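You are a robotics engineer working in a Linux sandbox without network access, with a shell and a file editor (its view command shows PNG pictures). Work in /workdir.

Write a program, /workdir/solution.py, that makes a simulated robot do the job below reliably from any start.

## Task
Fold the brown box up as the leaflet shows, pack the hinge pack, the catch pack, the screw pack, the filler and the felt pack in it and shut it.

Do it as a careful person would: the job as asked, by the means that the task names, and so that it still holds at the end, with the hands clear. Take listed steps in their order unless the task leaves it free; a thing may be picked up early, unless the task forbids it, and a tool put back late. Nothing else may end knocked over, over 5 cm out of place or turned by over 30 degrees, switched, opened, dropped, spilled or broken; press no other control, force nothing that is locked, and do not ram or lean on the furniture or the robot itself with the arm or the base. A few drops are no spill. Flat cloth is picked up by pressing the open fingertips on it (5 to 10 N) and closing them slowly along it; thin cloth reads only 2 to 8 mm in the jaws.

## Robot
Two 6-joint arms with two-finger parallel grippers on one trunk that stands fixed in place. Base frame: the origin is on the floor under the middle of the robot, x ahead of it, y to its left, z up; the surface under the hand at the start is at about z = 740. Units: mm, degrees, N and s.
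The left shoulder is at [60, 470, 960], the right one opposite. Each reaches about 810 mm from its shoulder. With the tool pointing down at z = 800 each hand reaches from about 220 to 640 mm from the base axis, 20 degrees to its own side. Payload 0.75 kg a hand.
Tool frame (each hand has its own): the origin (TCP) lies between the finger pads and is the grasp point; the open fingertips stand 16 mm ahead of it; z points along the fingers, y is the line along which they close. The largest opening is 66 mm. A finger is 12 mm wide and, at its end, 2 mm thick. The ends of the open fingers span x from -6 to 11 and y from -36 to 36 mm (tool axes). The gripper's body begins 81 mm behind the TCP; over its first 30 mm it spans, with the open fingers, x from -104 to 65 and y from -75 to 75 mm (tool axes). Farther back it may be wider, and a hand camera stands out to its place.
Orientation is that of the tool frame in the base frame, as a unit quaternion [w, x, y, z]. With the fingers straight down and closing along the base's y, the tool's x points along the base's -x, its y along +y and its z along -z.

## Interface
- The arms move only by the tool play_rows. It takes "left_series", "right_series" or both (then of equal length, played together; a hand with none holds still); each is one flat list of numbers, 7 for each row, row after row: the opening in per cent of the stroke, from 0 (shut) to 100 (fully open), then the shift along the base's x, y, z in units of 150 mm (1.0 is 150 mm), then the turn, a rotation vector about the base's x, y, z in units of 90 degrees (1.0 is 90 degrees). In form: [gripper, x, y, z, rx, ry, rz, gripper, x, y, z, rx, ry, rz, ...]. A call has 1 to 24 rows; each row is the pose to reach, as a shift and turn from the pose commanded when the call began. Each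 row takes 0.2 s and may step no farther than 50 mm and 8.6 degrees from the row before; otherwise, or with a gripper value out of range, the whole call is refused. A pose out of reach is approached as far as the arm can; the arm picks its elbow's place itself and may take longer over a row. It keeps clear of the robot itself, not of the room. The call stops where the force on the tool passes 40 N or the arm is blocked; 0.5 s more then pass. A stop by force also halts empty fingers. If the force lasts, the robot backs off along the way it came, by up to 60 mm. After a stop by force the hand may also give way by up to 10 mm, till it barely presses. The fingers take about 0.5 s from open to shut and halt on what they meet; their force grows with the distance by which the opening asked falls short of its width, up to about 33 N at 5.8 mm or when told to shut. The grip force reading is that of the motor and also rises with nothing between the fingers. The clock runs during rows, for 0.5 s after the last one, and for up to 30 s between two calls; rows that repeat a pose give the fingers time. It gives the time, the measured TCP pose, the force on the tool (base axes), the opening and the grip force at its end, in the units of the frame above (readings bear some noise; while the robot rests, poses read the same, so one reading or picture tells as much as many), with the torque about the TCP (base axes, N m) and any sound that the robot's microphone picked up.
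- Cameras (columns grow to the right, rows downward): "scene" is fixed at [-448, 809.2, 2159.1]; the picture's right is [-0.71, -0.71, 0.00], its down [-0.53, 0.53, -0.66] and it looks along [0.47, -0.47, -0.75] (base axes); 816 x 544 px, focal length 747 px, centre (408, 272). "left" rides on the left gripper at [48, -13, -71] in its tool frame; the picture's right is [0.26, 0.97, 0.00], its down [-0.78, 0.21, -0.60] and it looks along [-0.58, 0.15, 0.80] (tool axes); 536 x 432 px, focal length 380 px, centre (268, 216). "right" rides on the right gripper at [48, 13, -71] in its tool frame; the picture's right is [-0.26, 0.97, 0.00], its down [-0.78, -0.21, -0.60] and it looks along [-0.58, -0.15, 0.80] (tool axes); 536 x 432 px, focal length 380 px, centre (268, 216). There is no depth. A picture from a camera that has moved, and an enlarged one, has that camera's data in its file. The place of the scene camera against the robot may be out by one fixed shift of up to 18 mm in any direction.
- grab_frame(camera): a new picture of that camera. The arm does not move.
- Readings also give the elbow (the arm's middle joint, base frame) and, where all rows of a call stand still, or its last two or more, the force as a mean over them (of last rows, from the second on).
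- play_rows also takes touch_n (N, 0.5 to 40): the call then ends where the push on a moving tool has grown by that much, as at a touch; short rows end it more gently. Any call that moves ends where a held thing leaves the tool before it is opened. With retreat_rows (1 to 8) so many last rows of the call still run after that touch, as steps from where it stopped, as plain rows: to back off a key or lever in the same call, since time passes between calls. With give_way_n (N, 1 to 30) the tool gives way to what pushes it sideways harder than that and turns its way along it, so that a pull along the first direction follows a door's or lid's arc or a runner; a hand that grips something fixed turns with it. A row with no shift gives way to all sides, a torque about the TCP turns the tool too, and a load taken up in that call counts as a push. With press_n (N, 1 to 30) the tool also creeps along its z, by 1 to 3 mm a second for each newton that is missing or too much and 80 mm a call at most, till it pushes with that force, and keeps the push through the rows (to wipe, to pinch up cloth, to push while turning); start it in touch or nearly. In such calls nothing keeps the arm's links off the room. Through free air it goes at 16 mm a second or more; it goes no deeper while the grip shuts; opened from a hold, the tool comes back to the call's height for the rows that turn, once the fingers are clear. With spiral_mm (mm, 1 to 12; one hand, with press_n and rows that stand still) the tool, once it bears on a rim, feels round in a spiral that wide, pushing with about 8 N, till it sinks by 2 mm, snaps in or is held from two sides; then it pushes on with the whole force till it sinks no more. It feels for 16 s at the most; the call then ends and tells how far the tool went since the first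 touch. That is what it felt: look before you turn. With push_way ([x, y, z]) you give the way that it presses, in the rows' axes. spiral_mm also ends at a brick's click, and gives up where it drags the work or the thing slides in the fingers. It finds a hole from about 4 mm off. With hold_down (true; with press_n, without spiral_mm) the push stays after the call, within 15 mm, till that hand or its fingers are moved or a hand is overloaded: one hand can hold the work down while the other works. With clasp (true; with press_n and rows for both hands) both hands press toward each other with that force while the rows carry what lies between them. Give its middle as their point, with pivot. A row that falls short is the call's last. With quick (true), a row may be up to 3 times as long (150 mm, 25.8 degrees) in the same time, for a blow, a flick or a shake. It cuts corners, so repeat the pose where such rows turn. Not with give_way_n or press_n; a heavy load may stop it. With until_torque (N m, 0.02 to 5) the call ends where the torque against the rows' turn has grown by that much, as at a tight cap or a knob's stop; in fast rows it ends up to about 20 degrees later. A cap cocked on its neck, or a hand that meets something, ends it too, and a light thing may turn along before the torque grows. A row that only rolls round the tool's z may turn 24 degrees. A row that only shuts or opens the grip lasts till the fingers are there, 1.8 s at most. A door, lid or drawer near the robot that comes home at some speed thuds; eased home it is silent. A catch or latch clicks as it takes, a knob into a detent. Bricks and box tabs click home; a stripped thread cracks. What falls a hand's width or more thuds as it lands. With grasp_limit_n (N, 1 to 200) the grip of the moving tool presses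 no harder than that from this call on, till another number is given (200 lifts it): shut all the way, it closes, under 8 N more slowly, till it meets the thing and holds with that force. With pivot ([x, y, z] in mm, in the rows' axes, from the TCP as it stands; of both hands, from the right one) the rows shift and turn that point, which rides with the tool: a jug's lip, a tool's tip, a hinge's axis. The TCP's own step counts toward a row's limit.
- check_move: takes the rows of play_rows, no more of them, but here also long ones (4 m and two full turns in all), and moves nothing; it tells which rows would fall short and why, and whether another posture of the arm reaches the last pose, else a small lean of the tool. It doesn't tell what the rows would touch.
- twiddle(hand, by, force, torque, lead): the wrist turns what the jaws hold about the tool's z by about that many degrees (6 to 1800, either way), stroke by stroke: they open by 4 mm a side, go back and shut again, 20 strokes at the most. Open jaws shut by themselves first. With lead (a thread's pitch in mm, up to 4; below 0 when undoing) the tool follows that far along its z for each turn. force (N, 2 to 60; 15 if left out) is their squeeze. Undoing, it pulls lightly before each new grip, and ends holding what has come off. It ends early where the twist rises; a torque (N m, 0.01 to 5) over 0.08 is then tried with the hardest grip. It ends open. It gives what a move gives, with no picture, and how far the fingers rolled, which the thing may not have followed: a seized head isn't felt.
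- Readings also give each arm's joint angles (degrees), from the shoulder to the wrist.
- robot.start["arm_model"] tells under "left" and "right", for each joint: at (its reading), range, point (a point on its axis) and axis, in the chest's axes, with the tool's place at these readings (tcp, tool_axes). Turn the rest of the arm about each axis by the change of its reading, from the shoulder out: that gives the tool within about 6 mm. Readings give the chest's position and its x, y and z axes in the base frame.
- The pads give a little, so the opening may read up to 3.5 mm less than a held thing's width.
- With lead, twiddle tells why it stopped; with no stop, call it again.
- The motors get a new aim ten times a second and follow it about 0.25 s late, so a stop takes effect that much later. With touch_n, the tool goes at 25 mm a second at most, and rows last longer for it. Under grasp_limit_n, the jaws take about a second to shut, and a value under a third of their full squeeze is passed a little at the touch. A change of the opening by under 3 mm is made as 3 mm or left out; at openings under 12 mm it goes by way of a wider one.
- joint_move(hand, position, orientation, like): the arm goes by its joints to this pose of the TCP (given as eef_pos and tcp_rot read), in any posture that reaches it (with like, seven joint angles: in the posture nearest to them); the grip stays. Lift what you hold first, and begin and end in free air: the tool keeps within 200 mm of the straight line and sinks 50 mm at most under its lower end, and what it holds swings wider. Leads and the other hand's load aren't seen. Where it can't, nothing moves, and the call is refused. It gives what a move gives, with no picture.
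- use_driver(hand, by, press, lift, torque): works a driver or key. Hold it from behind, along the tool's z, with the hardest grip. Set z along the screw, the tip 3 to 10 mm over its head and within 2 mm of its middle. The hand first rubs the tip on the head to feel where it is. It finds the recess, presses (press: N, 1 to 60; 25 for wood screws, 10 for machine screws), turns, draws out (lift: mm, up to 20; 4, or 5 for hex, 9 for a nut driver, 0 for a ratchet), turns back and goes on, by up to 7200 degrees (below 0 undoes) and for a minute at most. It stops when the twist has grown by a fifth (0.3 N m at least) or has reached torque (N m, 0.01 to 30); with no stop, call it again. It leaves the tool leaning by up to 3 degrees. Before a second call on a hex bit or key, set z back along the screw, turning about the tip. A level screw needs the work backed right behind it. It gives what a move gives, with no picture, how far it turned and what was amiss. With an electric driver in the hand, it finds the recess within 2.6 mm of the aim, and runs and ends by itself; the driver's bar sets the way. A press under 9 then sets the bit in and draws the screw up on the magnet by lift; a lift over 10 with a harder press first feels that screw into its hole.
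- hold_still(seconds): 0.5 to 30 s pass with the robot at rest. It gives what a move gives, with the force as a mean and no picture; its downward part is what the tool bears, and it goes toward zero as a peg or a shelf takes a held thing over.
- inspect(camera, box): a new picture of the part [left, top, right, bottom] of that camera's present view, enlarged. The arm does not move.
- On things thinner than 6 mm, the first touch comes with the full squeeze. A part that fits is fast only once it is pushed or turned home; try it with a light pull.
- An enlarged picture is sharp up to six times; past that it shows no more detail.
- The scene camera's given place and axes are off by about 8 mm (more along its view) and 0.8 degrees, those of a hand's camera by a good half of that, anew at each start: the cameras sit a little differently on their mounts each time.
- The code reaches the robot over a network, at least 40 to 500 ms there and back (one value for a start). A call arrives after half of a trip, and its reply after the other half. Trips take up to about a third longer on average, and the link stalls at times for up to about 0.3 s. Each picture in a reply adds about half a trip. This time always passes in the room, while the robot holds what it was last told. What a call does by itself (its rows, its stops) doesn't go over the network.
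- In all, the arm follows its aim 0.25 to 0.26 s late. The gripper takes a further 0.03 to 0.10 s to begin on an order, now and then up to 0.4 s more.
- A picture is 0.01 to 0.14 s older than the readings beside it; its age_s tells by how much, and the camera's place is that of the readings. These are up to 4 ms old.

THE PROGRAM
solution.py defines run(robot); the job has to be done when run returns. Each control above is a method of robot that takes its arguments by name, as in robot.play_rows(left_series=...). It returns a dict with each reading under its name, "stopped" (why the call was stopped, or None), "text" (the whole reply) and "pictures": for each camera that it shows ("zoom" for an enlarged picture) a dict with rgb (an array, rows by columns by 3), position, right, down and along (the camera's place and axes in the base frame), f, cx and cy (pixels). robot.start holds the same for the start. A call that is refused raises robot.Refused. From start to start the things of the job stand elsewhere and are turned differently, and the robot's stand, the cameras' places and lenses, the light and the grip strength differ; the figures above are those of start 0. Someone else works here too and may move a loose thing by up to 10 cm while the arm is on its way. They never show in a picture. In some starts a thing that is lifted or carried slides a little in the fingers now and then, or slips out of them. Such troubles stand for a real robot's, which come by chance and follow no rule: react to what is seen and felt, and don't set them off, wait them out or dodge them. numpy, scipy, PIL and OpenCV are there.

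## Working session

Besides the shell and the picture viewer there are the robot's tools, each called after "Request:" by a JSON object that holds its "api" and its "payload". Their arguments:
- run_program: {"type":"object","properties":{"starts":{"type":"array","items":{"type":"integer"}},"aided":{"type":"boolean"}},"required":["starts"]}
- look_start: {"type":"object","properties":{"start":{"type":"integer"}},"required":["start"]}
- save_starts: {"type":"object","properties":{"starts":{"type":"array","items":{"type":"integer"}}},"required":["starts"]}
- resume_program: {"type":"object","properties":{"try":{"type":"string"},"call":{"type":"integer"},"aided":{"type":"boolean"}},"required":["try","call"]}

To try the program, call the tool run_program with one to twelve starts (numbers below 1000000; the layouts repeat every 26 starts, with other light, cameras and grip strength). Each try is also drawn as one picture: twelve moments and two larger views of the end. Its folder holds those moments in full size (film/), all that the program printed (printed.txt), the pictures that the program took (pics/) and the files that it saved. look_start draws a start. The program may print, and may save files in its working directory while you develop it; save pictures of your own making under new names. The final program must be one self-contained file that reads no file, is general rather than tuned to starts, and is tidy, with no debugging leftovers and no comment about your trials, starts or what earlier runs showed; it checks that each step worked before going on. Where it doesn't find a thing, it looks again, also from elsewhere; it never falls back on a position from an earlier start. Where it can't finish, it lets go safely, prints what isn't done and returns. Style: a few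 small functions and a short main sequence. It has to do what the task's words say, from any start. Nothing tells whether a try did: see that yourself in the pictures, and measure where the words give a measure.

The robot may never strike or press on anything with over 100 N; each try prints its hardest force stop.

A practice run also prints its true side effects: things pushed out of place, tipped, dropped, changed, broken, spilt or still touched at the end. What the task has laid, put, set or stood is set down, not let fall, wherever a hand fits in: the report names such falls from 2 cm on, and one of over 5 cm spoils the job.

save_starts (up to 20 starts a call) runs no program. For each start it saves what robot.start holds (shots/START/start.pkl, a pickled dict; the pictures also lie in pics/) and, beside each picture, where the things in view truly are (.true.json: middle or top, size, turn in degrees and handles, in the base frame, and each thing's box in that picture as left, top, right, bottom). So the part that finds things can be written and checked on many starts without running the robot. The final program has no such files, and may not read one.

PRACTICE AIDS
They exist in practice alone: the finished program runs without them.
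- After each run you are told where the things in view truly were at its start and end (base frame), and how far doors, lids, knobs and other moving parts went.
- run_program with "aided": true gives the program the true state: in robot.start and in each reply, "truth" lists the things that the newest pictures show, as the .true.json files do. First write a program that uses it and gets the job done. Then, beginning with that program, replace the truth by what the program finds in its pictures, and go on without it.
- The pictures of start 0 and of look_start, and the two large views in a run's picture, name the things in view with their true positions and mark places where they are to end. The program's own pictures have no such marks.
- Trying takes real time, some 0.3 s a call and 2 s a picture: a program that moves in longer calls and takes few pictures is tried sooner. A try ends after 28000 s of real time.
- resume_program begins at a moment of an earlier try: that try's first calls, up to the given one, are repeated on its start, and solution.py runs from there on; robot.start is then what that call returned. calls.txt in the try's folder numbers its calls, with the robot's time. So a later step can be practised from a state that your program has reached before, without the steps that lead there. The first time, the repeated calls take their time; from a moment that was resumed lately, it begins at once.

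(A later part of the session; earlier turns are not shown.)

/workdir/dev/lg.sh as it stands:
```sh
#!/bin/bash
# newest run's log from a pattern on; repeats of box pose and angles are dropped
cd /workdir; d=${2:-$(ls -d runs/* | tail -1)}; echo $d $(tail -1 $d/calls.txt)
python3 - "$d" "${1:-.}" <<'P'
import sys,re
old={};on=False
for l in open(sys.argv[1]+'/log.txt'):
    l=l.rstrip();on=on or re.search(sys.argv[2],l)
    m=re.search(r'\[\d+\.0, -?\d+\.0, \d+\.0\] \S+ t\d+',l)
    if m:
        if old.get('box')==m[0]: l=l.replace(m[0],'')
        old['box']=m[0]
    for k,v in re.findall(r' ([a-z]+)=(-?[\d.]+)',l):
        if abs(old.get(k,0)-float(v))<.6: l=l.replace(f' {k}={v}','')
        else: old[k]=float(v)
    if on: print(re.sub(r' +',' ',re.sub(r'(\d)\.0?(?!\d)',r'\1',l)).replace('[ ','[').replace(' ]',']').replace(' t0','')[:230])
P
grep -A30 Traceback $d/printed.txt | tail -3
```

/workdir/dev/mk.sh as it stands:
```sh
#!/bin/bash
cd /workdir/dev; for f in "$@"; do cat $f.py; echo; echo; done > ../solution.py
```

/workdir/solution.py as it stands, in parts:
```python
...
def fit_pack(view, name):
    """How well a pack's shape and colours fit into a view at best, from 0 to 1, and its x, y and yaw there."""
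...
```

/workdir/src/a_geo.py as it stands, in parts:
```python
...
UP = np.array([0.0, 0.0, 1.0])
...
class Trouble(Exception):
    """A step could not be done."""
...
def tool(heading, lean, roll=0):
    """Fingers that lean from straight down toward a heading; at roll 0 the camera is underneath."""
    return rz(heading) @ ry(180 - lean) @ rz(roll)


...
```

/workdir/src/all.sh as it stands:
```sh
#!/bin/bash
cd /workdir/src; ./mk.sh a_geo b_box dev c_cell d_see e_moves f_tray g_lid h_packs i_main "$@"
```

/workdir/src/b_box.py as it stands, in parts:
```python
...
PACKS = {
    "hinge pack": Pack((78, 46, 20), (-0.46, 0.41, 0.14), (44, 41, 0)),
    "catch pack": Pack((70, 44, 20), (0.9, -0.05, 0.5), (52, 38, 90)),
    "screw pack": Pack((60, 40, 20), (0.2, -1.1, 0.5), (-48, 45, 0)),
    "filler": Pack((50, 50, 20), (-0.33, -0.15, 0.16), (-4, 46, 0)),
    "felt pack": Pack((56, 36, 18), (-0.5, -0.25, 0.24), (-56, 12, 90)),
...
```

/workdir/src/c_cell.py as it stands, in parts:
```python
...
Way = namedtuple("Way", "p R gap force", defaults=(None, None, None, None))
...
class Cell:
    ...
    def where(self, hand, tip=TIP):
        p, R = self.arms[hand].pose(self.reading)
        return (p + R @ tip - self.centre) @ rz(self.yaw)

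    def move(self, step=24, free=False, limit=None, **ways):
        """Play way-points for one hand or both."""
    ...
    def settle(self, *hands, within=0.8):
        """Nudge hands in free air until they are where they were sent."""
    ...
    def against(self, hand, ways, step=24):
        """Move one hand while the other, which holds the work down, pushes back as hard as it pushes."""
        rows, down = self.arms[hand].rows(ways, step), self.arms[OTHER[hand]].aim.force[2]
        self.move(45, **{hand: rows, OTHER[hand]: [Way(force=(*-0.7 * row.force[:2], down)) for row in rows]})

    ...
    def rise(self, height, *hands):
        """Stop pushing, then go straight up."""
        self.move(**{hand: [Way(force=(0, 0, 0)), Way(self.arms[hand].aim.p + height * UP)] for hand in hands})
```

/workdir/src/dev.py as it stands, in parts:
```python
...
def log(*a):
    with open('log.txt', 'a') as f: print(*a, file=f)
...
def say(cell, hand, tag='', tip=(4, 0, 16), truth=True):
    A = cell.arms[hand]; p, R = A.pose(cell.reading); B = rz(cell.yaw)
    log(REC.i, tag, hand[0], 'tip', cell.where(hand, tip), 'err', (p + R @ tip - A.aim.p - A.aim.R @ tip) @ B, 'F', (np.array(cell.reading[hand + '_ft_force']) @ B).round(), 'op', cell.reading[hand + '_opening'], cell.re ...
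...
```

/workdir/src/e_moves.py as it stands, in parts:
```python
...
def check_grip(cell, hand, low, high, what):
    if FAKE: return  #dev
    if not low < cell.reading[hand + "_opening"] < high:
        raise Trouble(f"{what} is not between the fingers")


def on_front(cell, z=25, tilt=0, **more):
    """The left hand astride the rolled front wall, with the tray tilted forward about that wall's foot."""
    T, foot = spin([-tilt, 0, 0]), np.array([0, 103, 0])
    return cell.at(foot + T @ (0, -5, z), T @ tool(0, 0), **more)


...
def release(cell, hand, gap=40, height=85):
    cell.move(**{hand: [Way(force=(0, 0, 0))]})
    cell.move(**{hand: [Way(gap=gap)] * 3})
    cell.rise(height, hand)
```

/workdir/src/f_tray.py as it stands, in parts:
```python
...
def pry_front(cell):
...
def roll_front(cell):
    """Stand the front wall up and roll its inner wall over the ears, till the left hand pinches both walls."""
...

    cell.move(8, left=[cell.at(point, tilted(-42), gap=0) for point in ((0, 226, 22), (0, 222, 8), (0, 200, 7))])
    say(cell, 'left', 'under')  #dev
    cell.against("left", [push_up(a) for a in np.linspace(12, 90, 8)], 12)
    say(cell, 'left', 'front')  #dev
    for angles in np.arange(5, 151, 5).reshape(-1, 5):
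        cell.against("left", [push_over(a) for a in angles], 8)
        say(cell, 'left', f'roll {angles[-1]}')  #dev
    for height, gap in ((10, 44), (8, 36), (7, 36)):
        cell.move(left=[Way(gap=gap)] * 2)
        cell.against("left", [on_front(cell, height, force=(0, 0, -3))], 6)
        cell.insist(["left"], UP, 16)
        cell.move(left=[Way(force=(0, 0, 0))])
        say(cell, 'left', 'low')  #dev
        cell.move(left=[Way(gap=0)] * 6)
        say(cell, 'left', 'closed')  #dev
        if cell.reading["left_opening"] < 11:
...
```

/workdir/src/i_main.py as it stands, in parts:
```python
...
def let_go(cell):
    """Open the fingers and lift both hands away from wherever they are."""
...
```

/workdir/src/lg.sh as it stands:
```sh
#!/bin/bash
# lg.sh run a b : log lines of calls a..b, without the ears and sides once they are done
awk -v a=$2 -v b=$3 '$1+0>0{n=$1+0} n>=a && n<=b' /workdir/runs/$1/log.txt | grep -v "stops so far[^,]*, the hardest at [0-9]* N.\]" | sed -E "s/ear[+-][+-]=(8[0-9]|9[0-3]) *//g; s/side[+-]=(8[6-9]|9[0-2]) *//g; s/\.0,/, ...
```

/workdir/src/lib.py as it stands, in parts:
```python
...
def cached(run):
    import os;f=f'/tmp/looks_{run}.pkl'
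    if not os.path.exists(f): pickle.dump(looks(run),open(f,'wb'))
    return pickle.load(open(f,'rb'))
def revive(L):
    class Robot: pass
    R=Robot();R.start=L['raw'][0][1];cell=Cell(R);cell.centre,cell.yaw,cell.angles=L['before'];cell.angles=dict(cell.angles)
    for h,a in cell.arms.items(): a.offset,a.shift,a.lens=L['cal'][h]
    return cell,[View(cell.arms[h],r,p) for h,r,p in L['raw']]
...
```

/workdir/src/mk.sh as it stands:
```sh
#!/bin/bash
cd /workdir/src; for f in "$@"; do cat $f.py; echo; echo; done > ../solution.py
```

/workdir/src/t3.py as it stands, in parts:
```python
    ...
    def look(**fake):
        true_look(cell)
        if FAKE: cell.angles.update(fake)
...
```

```bash
cd /workdir/src && cp -r /workdir/src /workdir/dev/src_051
python3 - <<'E'
exec(open('/workdir/src/lib.py').read())
s=open('/workdir/src/f_tray.py').read()
a=s.index("    for height, gap in ((10, 44), (8, 36), (7, 36)):")
s=s[:a]+'''

def close_roll(cell, height, gap):
    """Pinch the foot of both walls. The tabs rub on the base, so the pinch twists to lift the inner wall."""
    cell.move(left=[Way(gap=gap)] * 2)
    for push in (3, 7, 11, 15):
        cell.against("left", [on_front(cell, height, -3, force=-push * UP), Way()], 6)
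        say(cell, 'left', 'low')  #dev
        if cell.where("left")[2] < height + 2:
            break
    cell.move(left=[Way(force=(0, 0, 0))])
    cell.move(left=[Way(gap=0)] * 6)
    say(cell, 'left', 'closed')  #dev
    for tilt in (2, 7, 12, 17):
        if cell.reading["left_opening"] > 11:
            cell.move(left=[on_front(cell, height, tilt)] * 3)
            say(cell, 'left', f'twist {tilt}')  #dev
    cell.move(left=[on_front(cell, height)] * 3)
    say(cell, 'left', 'upright')  #dev
    return cell.reading["left_opening"] < 11


def press_tabs(cell):
    """Press the roll down beside the left hand's pinch, and squeeze, so that the tabs click into their slots."""
    at = lambda x, y, z, **more: cell.at((x, y, z), tool(22, 45, -90), **more)
    cell.move(limit=13, left=[Way()] * 3)
    cell.rise(110, "right")
    cell.move(right=[at(-84, -20, 120)])
    cell.move(free=True, right=[at(-89, 80, 100), at(-74, 97, 68)])
    cell.settle("right")
    cell.move(4, right=[at(-74, 97, 58, force=-3 * UP), Way(force=-20 * UP)])
    for push in range(24, 49, 4):
        if cell.reading["right_ft_force"][2] < (24 if "click" in cell.heard else 32):
            cell.move(right=[Way(force=-push * UP)] * 2)
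            say(cell, 'right', f'pressed {push}')  #dev
    for gap in (0, 20, 0):
        cell.move(limit=200, left=[Way(gap=gap)] * 4)
        say(cell, 'left', 'squeezed')  #dev
    cell.move(4, right=[Way(force=(0, 0, 0)), at(-78, 97, 68)])
    cell.move(right=[Way(gap=14)] * 3 + [at(-105, 85, 95), at(-80, -60, 130)])
    release(cell, "left")


def fold_front(cell):
    cell.heard = ""
    pry_front(cell)
    roll_front(cell)
    if not any(close_roll(cell, height, gap) for height, gap in ((10, 44), (8, 36), (7, 36), (7, 30))):
        raise Trouble("the roll does not close")
    check_grip(cell, "left", 7, 11, "the rolled wall")
    press_tabs(cell)
    log('heard', cell.heard)  #dev
'''
open('/workdir/src/f_tray.py','w').write(s)
open('/workdir/src/t7.py','w').write('''RESUME = ('051_start9', 408)
def attempt0(cell, what, action, *a, **k):
    if what.startswith('roll'):
        try: action(cell)
        except Trouble as t: log('TROUBLE', t); let_go(cell)
        look(cell, k['expect']); raise Trouble('end')
    attempt1(cell, what, action, *a, **k)
attempt1, attempt = attempt, attempt0
''')
E
./all.sh t7; grep -n "^40[6-9]\|^41[01]" ../runs/051_start9/calls.txt | cut -c1-100
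```

```text
406:406 843.6 s play_rows
407:407 845.5 s play_rows
408:408 847.3 s play_rows
409:409 848.5 s play_rows
410:410 849.7 s play_rows
411:411 850.8 s play_rows
```

Request:
{"api": "resume_program", "payload": {"try": "051_start9", "call": 408, "aided": true}}

```text
start 9: the program ran to its end; ended at 930 s after 35 calls; force stops 1, the hardest at 40 N; side effects: none; picture: runs/052_start9/film.png
truly, at the start (base frame, mm): brown box middle [398.0, 173.0, 741.0], turned -171.0 degrees; hinge pack middle [340.0, 488.0, 750.0], turned -141.0 degrees; brown box inside top [398.0, 171.0, 743.0], turned -171.0 degrees; catch pack middle [657.0, -233.0, 750.0], turned 179.0 degrees; screw pack middle [578.0, 439.0, 750.0], turned -103.0 degrees; filler middle [637.0, -309.0, 750.0], turned -81.0 degrees; felt pack middle [285.0, -221.0, 749.0], turned 53.0 degrees; brown box front wall middle [377.0, 300.0, 741.0], turned to -0.0 degrees (shut 90.0, open 0.0); brown box wall top middle [372.0, 329.0, 741.0], turned to -0.0 degrees (shut 90.0, open 0.0); brown box inner wall middle [367.0, 358.0, 741.0], turned to 0.0 degrees (shut 90.0, open 0.0); brown box left front ear middle [504.0, 320.0, 741.0], turned to -0.0 degrees (shut 90.0, open 0.0); brown box right lid wing middle [323.0, -98.0, 741.0], turned to 0.0 degrees (shut 90.0, open 0.0); brown box left side middle [525.0, 194.0, 741.0], turned to 0.0 degrees (shut 90.0, open 0.0); brown box lid middle [439.0, -75.0, 741.0], turned to 0.0 degrees (shut 90.0, open 0.0); brown box right front ear middle [251.0, 278.0, 741.0], turned to -0.0 degrees (shut 90.0, open 0.0); brown box right back ear middle [293.0, 26.0, 741.0], turned to 0.0 degrees (shut 90.0, open 0.0)
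truly, at the end (base frame, mm): brown box middle [405.0, -9.0, 742.0], turned 179.0 degrees; hinge pack middle [340.0, 488.0, 750.0], turned -141.0 degrees; brown box inside top [405.0, -11.0, 743.0], turned 179.0 degrees; catch pack middle [534.0, -485.0, 750.0], turned -99.0 degrees; screw pack middle [578.0, 439.0, 750.0], turned -103.0 degrees; filler middle [347.0, -485.0, 750.0], turned 0.0 degrees; felt pack middle [444.0, -484.0, 749.0], turned 80.0 degrees; brown box lid flap middle [398.0, -379.0, 742.0], turned to 0.1 degrees (shut 90.0, open 0.0); brown box lid middle [400.0, -260.0, 741.0], turned to 0.1 degrees (shut 90.0, open 0.0); brown box right lid wing middle [282.0, -262.0, 742.0], turned to 0.3 degrees (shut 90.0, open 0.0); brown box left lid wing middle [518.0, -266.0, 742.0], turned to 0.2 degrees (shut 90.0, open 0.0); brown box wall top middle [406.0, 90.0, 794.0], turned to 90.7 degrees (shut 90.0, open 0.0); brown box back wall middle [402.0, -137.0, 742.0], turned to -0.1 degrees (shut 90.0, open 0.0); brown box front wall middle [406.0, 93.0, 768.0], turned to 89.5 degrees (shut 90.0, open 0.0); brown box right back ear middle [331.0, -107.0, 768.0], turned to 87.6 degrees (shut 90.0, open 0.0); brown box left back ear middle [475.0, -111.0, 768.0], turned to 84.0 degrees (shut 90.0, open 0.0)
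truly, parts that move: brown box front wall turns from 90 (shut) to 0 (open) degrees: -0 at the start, -0 to 90.5 on the way, 89.5 at the end; brown box wall top turns from 90 (shut) to 0 (open) degrees: -0 at the start, -0.3 to 98.1 on the way, 90.7 at the end; brown box inner wall turns from 90 (shut) to 0 (open) degrees: 0 at the start, -0.4 to 109.7 on the way, 88.5 at the end; brown box left front ear turns from 90 (shut) to 0 (open) degrees: -0 at the start, -56.1 to 145.8 on the way, 89.6 at the end; brown box right lid wing turns from 90 (shut) to 0 (open) degrees: 0 at the start, 0 to 0.4 on the way, 0.3 at the end; brown box left side turns from 90 (shut) to 0 (open) degrees: 0 at the start, 0 to 154.1 on the way, 90 at the end; brown box lid turns from 90 (shut) to 0 (open) degrees: 0 at the start, -0.1 to 0.1 on the way, 0.1 at the end; brown box right front ear turns from 90 (shut) to 0 (open) degrees: -0 at the start, -55.7 to 143 on the way, 89.6 at the end
While trying to fold the ('side', 1): stopped in row 4 (left hand): the force on the tool passed its limit at 40 N (the readings are from after the stop); the commanded pose is now the measured one
Stopped: end. Not done: fold tray, fold lid, fill, close
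```

```bash
cd /workdir/src; ./lg.sh 052_start9 408 460 150; grep -c DIFFERS ../runs/052_start9/log.txt;  ./lg.sh 051_start14 140 200 170
```

```text
408 roll 150 l tip [-0.9 91.2 15.5] err [-0.9 -3.1 0.6] F [1. -3. 4.] op 46.8 1.5 [404, -7] 180.0 front=90 inner=49 top=98 
410 low l tip [-1. 95.4 11.2] err [-1. -2.1 1.5] F [-4. 1. 3.] op 44.2 0.7 [403, -7] 180.0 front=90 inner=58 top=97 
412 closed l tip [-1.7 92.8 12.6] err [-1.7 -4.7 2.8] F [-3. 2. 4.] op 23.4 20.1 [403, -6] 180.0 inner=72 front=89 top=91 
413 twist 2 l tip [-1.3 96.4 13.2] err [-1.3 -2. 3. ] F [-1. -2. 1.] op 15.1 19.8 [403, -7] 180.0 inner=98 front=89 top=74 
414 twist 7 l tip [-0.9 98.7 13.1] err [-0.9 -0.6 2.5] F [0. -3. 1.] op 9.6 19.4 [403, -7] 180.0 front=90 inner=110 top=70 
415 upright l tip [-0.8 99.4 12.7] err [-0.8 1.4 2.7] F [-6. 8. 6.] op 8.3 20.6 [403, -7] 180.0 front=90 inner=101 top=79 
ODD 895.0 ['heard: click, click']
424 pressed 24 r tip [-74.5 95.2 55.3] err [-0.5 -1.8 -2.7] F [-0. -0. 22.] op 0.0 16.1 [405, -9] 179.0 front=90 inner=99 top=82 
425 pressed 28 r tip [-74.4 95.1 55.2] err [-0.4 -1.9 -2.8] F [-1. -5. 23.] op 0.0 16.2 [405, -9] 179.0 front=90 inner=98 top=83 
426 pressed 32 r tip [-74.3 95.1 55. ] err [-0.3 -1.9 -3. ] F [-0. -1. 26.] op 0.0 16.2 [405, -9] 179.0 front=90 inner=96 top=84 
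427 squeezed l tip [1. 97.7 11.6] err [1. -0.3 1.6] F [-0. 2. 6.] op 8.6 20.7 [405, -9] 179.0 inner=90 front=90 top=91 
428 squeezed l tip [1.2 97.1 11.4] err [1.2 -0.9 1.4] F [0. 1. 1.] op 20.5 0.0 [405, -9] 179.0 inner=88 front=90 top=91 
429 squeezed l tip [1.3 97.5 11.2] err [1.3 -0.5 1.2] F [-1. 1. 6.] op 8.6 20.0 [404, -9] 179.0 inner=89 front=90 top=92 
heard heard: click, click
439 LOOK 922 0.01 [406.2 -6.8] -0.3 front=92 top=90 inner=90 | true [405, -9] 179.0 top=91 front=90 inner=88
STOPPED end
0
140 carry felt pack r tip [444.6 -335.5 40.7] err [-2.3 0.3 -0.3] F [-0. 1. -2.] op 34.6 18.7 
141 carry felt pack r tip [334. -511.3 41. ] err [0.9 -1.1 0. ] F [4. 0. -2.] op 34.6 18.5 
142 carry felt pack r tip [331.3 -512.8 31.8] err [-1.8 -2.6 -1.2] F [-2. -1. 2.] op 34.6 18.2 
143 carry felt pack r tip [331. -511.2 6.8] err [-2.1 -1. 1.3] F [-5. -2. 5.] op 34.6 18.8 
150 LOOK 280 0.05 [421.6 117. ] -21.7 | true [422, 117] 158.0 
150 STEP move the box
ODD 289.9 ['stops so far: 1, the hardest at 40 N', 'stopped in row 11 (left hand): the force on the tool passed its limit at 40 N (the readings are from after the stop); 
153 TROUBLE move the box stopped in row 11 (left hand): the force on the tool passed its limit at 40 N (the readings are from after the stop); the commanded pose is now t
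162 LOOK 302 0.04 [421.8 53.8] -14.3 | true [422, 54] 166.0 
162 STEP move the box
165 slid l tip [-1.9 56. 8.1] err [-2.3 1.1 2. ] F [1. 0. -1.] op 0.0 25.2 [423, 8] 173.0 wing+=1
165 slid r tip [-11.7 -220.1 5.3] err [-11.7 4.6 -0.5] F [-8. 4. 16.] op 0.0 22.2 [423, 8] 173.0 wing+=1
166 insist l tip [-3.9 54.1 8.1] err [-4.4 -0.9 2. ] F [-0. 0. 0.] op 0.0 25.4 [427, 5] 173.0 wing+=1
166 insist r tip [-6.6 -223.8 5.3] err [-6.6 0.9 -0.5] F [-6. 3. 14.] op 0.0 22.2 [427, 5] 173.0 wing+=1
167 insist l tip [-2.4 54.6 8.2] err [-2.9 -0.3 2. ] F [1. 0. 1.] op 0.0 25.3 [430, 3] 173.0 wing+=1
167 insist r tip [-1.4 -226. 5.4] err [-1.4 -1.3 -0.4] F [-7. 3. 12.] op 0.0 22.5 [430, 3] 173.0 wing+=1
168 insist l tip [-1.8 55.4 7.8] err [-2.2 0.4 1.6] F [-1. -0. 2.] op 0.0 24.9 [431, 3] 174.0 wing+=1
168 insist r tip [-0.8 -226.7 5.4] err [-0.8 -2. -0.4] F [-7. 2. 12.] op 0.0 22.6 [431, 3] 174.0 wing+=1
169 insist l tip [0.5 55.3 8.9] err [0.1 0.3 2.7] F [0. 0. -1.] op 0.0 25.1 [431, 3] 174.0 wing+=1
169 insist r tip [-0.5 -226.7 5.4] err [-0.5 -2. -0.4] F [-6. 0. 12.] op 0.0 21.5 [431, 3] 174.0 wing+=1
170 insist l tip [0.8 55.2 9.1] err [0.3 0.2 2.9] F [-0. 0. -0.] op 0.0 24.8 [431, 3] 174.0 wing+=1
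170 insist r tip [-0.3 -226.8 5.4] err [-0.3 -2.1 -0.4] F [-6. 1. 12.] op 0.0 22.6 [431, 3] 174.0 wing+=1
171 insist l tip [0.9 55.2 9.2] err [0.4 0.2 3. ] F [1. -2. -1.] op 0.0 25.2 [431, 3] 174.0 wing+=1
171 insist r tip [-0. -226.5 5.5] err [-0. -1.8 -0.3] F [-6. 1. 11.] op 0.0 22.4 [431, 3] 174.0 wing+=1
177 LOOK 328 0.04 [430. 2.5] -6.6 | true [430, 3] 173.0 wing+=1
177 STEP move the box
180 slid l tip [2.6 58.7 8. ] err [2.1 3.7 1.8] F [6. -2. 1.] op 0.0 24.9 [423, 0] 175.0 wing+=1
180 slid r tip [-8.1 -222.2 5.5] err [-8.1 2.5 -0.3] F [-4. 4. 14.] op 0.0 24.5 [423, 0] 175.0 wing+=1
181 insist l tip [-1.5 55.9 8. ] err [-1.9 1. 1.8] F [3. -2. 2.] op 0.0 24.7 [422, -1] 175.0 wing+=1
181 insist r tip [-7.3 -223.1 5.4] err [-7.3 1.6 -0.4] F [-8. 3. 16.] op 0.0 24.8 [422, -1] 175.0 wing+=1
182 insist l tip [-3.7 54.5 8. ] err [-4.2 -0.5 1.8] F [4. -2. 1.] op 0.0 25.2 [423, -2] 176.0 wing+=1
182 insist r tip [-2.8 -224.9 5.4] err [-2.8 -0.2 -0.4] F [-5. 3. 12.] op 0.0 24.7 [423, -2] 176.0 wing+=1
183 insist l tip [-4. 54.5 7.8] err [-4.4 -0.4 1.6] F [1. -2. 2.] op 0.0 25.2 [423, -2] 176.0 wing+=1
183 insist r tip [-2.6 -225. 5.4] err [-2.6 -0.3 -0.4] F [-6. 4. 13.] op 0.0 24.4 [423, -2] 176.0 wing+=1
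184 insist l tip [-3.1 54.5 8.1] err [-3.5 -0.4 1.9] F [2. -1. -0.] op 0.0 24.4 [425, -3] 176.0 wing+=1
184 insist r tip [0.1 -226.2 5.5] err [0.1 -1.5 -0.3] F [-6. 2. 13.] op 0.0 24.7 [425, -3] 176.0 wing+=1
185 insist l tip [-1.5 54.9 7.8] err [-1.9 -0. 1.6] F [1. -1. -1.] op 0.0 24.7 [425, -3] 176.0 wing+=1
185 insist r tip [0.5 -226.3 5.5] err [0.5 -1.6 -0.3] F [-4. 1. 12.] op 0.0 24.8 [425, -3] 176.0 wing+=1
191 LOOK 352 0.04 [423. -5.] -4.2 | true [424, -4] 176.0 wing+=1
191 STEP move the box
194 slid l tip [1.9 58.2 8.2] err [1.4 3.3 2. ] F [7. -1. 4.] op 0.0 22.1 [422, -5] 176.0 wing+=1
194 slid r tip [-5.3 -225. 5.3] err [-5.3 -0.3 -0.5] F [-5. 0. 13.] op 0.0 23.9 [422, -5] 176.0 wing+=1
195 insist l tip [0.8 57.5 8. ] err [0.3 2.6 1.8] F [7. 0. 4.] op 0.0 22.2 [422, -5] 176.0 wing+=1
195 insist r tip [-5.3 -225. 5.3] err [-5.3 -0.3 -0.5] F [-7. -0. 13.] op 0.0 23.8 [422, -5] 176.0 wing+=1
196 insist l tip [-1.3 56.7 8. ] err [-1.7 1.8 1.8] F [5. -0. 4.] op 0.0 22.1 [422, -5] 176.0 wing+=1
196 insist r tip [-4.6 -225.3 5.2] err [-4.6 -0.6 -0.6] F [-7. 1. 13.] op 0.0 24.5 [422, -5] 176.0 wing+=1
197 insist l tip [-1.9 56.3 8.1] err [-2.4 1.4 1.9] F [3. 1. 2.] op 0.0 21.9 [422, -5] 176.0 wing+=1
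197 insist r tip [-3.9 -225.4 5.6] err [-3.9 -0.7 -0.2] F [-8. 1. 12.] op 0.0 24.1 [422, -5] 176.0 wing+=1
198 insist l tip [-4.7 53.9 8.1] err [-5.2 -1.1 1.9] F [-0. 0. -0.] op 0.0 22.7 [423, -6] 177.0 wing+=1
198 insist r tip [-1.6 -226.4 5.5] err [-1.6 -1.7 -0.3] F [-6. 0. 8.] op 0.0 24.2 [423, -6] 177.0 wing+=1
199 insist l tip [-4. 54.1 8.8] err [-4.5 -0.9 2.7] F [1. -1. -1.] op 0.0 21.9 [424, -6] 177.0 wing+=1
199 insist r tip [-1. -226.4 5.6] err [-1. -1.7 -0.2] F [-5. 0. 8.] op 0.0 23.9 [424, -6] 177.0 wing+=1
200 insist l tip [-2.1 55.2 8.6] err [-2.5 0.3 2.4] F [0. -1. -1.] op 0.0 22.0 [424, -6] 177.0 wing+=1
200 insist r tip [-0.6 -226.5 5.6] err [-0.6 -1.8 -0.2] F [-5. -0. 10.] op 0.0 24.1 [424, -6] 177.0 wing+=1
```

View /workdir/runs/051_start14/film.png

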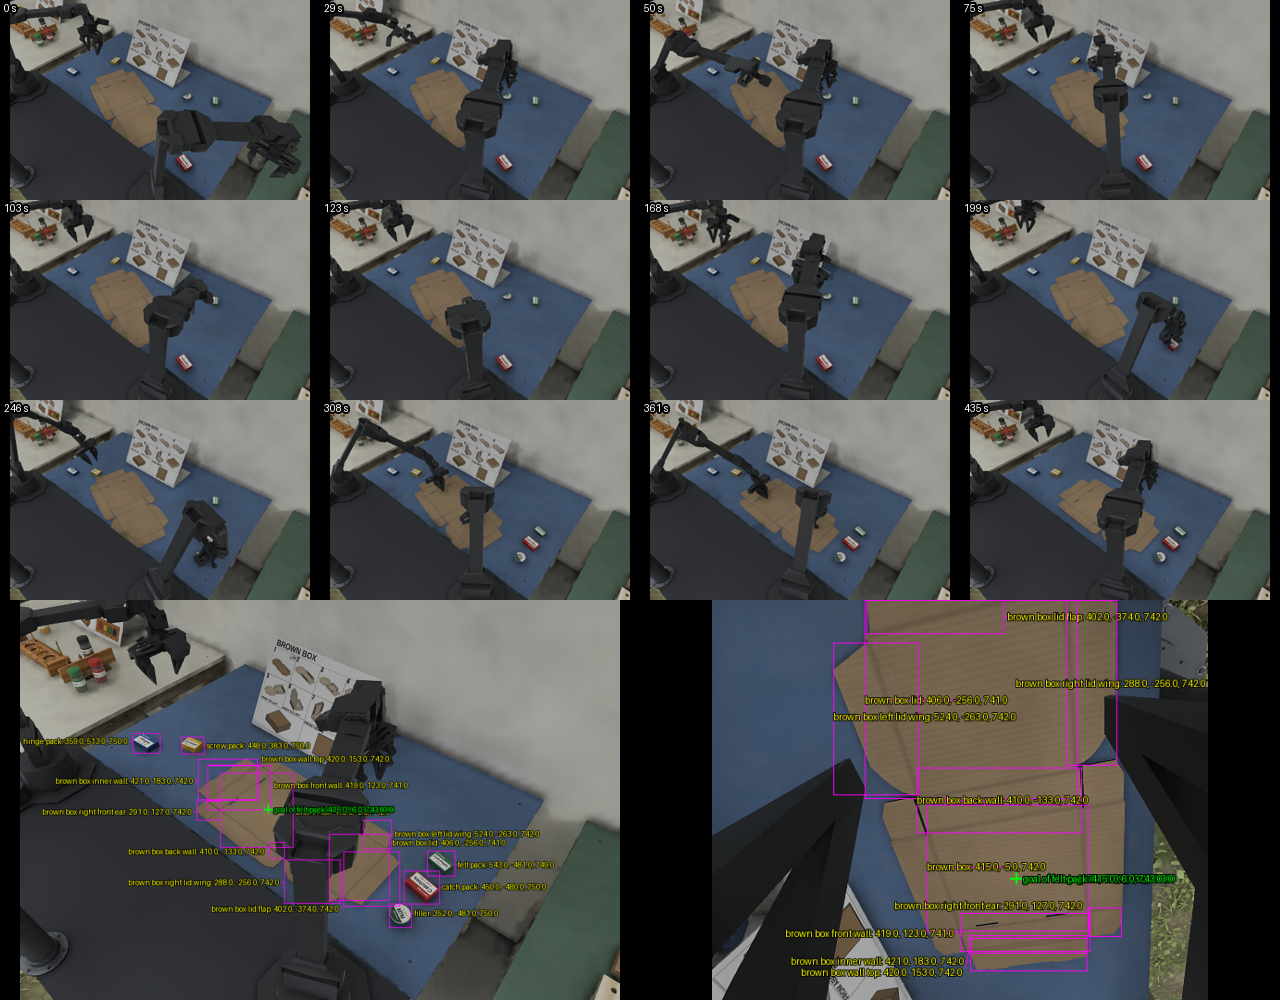

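```bash
cd /workdir/src && for s in 1 4 7 12; do grep LOOK ../runs/051_start$s/log.txt | tail -1 | cut -c1-330; done; cat > /tmp/w2.py <<'E'
exec(open('/workdir/src/lib.py').read())
for run in sys.argv[1:]:
    L,raw=cached(run)
    for l in L[-7:-1]:
        cell,V=revive(l);cell.centre,cell.yaw,cell.angles=l['after']
        print(run,l['call'],[{n[:4]:round(float(f),2) for n in PACKS for f,p in [fit_pack(v,n)] if np.abs(np.array(p[:2])-cell.centre[:2]).max()<90} for v in V])
E
(python3 /tmp/w2.py 051_start4 051_start7 > /tmp/o1 &  python3 /tmp/w2.py 051_start12 051_start1 > /tmp/o2; wait); cat /tmp/o1 /tmp/o2
```

```text
822 LOOK 1524 0.08 [392.   -4.5] 0.4 side+=90 ear++=88 ear+-=88 side-=92 ear-+=88 ear--=88 front=92 top=90 inner=90 back=90 lid=90 flap=90 wing+=100 wing-=100 | true [386.0, -9.0] 180.0 t0 top=87 back=88 front=90 inner=93 ear--=90 flap=84 ear-+=90 lid=94 wing+=98 wing-=97 side+=90 side-=90
735 LOOK 1432 0.05 [393.2  -4.2] 0.8 side+=90 ear++=88 ear+-=88 side-=90 ear-+=88 ear--=88 front=92 top=90 inner=90 back=92 lid=90 flap=90 wing+=102 wing-=100 | true [0, 0] None tNone top=90 back=88 front=90 inner=90 flap=85 ear-+=90 lid=94 wing+=99 wing-=97 side+=90 side-=90
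702 LOOK 1458 0.04 [396.2   1. ] 0.7 side+=92 ear++=88 ear+-=88 side-=90 ear-+=88 ear--=88 front=90 top=90 inner=90 back=90 lid=90 flap=90 wing+=100 wing-=98 | true [394.0, -1.0] -180.0 t0 top=86 front=90 inner=93 back=88 ear-+=90 ear--=90 lid=94 wing+=100 side+=90 side-=90 wing-=96
722 LOOK 1525 0.03 [394.    3.5] -0.2 side+=92 ear++=88 ear+-=88 side-=90 ear-+=88 ear--=88 front=92 top=90 inner=90 back=92 lid=90 flap=90 wing+=100 wing-=98 | true [393.0, 0.0] 179.0 t0 top=85 front=90 inner=94 back=89 flap=87 ear--=90 lid=93 wing+=99 wing-=96 side+=90 side-=90
051_start4 588 [{'hing': 0.78}, {'hing': 0.69}]
051_start4 606 [{'hing': 0.79, 'catc': 0.76}, {'hing': 0.74, 'catc': 0.83}]
051_start4 623 [{'hing': 0.77, 'catc': 0.74, 'scre': 0.65}, {'hing': 0.74, 'catc': 0.83, 'scre': 0.77}]
051_start4 639 [{'hing': 0.72, 'catc': 0.75, 'scre': 0.64}, {'hing': 0.71, 'catc': 0.83, 'scre': 0.75}]
051_start4 666 [{'hing': 0.76, 'catc': 0.71, 'scre': 0.66, 'fill': 0.86}, {'hing': 0.71, 'catc': 0.69, 'scre': 0.76, 'fill': 0.9}]
051_start4 684 [{'hing': 0.77, 'catc': 0.71, 'scre': 0.73, 'fill': 0.88, 'felt': 0.71}, {'hing': 0.73, 'catc': 0.69, 'scre': 0.71, 'fill': 0.9, 'felt': 0.78}]
051_start7 560 [{}, {}]
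051_start7 578 [{'hing': 0.77}, {'hing': 0.8}]
051_start7 595 [{'hing': 0.72, 'catc': 0.88}, {'hing': 0.78, 'catc': 0.79}]
051_start7 614 [{'hing': 0.69, 'catc': 0.87, 'scre': 0.67}, {'hing': 0.73, 'catc': 0.8, 'scre': 0.74}]
051_start7 633 [{'hing': 0.68, 'catc': 0.82, 'scre': 0.68, 'fill': 0.89}, {'hing': 0.75, 'catc': 0.71, 'scre': 0.76, 'fill': 0.93}]
051_start7 650 [{'hing': 0.7, 'catc': 0.8, 'scre': 0.72, 'fill': 0.91, 'felt': 0.65}, {'hing': 0.76, 'catc': 0.71, 'scre': 0.7, 'fill': 0.92, 'felt': 0.76}]
051_start12 580 [{}, {}]
051_start12 597 [{'hing': 0.77}, {'hing': 0.72}]
051_start12 616 [{'hing': 0.79, 'catc': 0.75}, {'hing': 0.73, 'catc': 0.81}]
051_start12 634 [{'hing': 0.79, 'catc': 0.73, 'scre': 0.68}, {'hing': 0.74, 'catc': 0.82, 'scre': 0.75}]
051_start12 652 [{'hing': 0.8, 'catc': 0.73, 'scre': 0.7, 'fill': 0.94, 'felt': 0.66}, {'hing': 0.74, 'catc': 0.75, 'scre': 0.74, 'fill': 0.96, 'felt': 0.66}]
051_start12 670 [{'hing': 0.8, 'catc': 0.74, 'scre': 0.7, 'fill': 0.93, 'felt': 0.67}, {'hing': 0.73, 'catc': 0.75, 'scre': 0.7, 'fill': 0.89, 'felt': 0.72}]
051_start1 682 [{}, {}]
051_start1 700 [{'hing': 0.8}, {'hing': 0.84}]
051_start1 718 [{'hing': 0.71, 'catc': 0.9}, {'hing': 0.82, 'catc': 0.81}]
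051_start1 735 [{'hing': 0.71, 'catc': 0.89, 'scre': 0.69}, {'hing': 0.83, 'catc': 0.81, 'scre': 0.82}]
051_start1 755 [{'hing': 0.71, 'catc': 0.83, 'scre': 0.72, 'fill': 0.94}, {'hing': 0.83, 'catc': 0.77, 'scre': 0.8, 'fill': 0.97}]
051_start1 772 [{'hing': 0.7, 'catc': 0.83, 'scre': 0.72, 'fill': 0.93, 'felt': 0.82}, {'hing': 0.81, 'catc': 0.77, 'scre': 0.77, 'fill': 0.96, 'felt': 0.8}]
```

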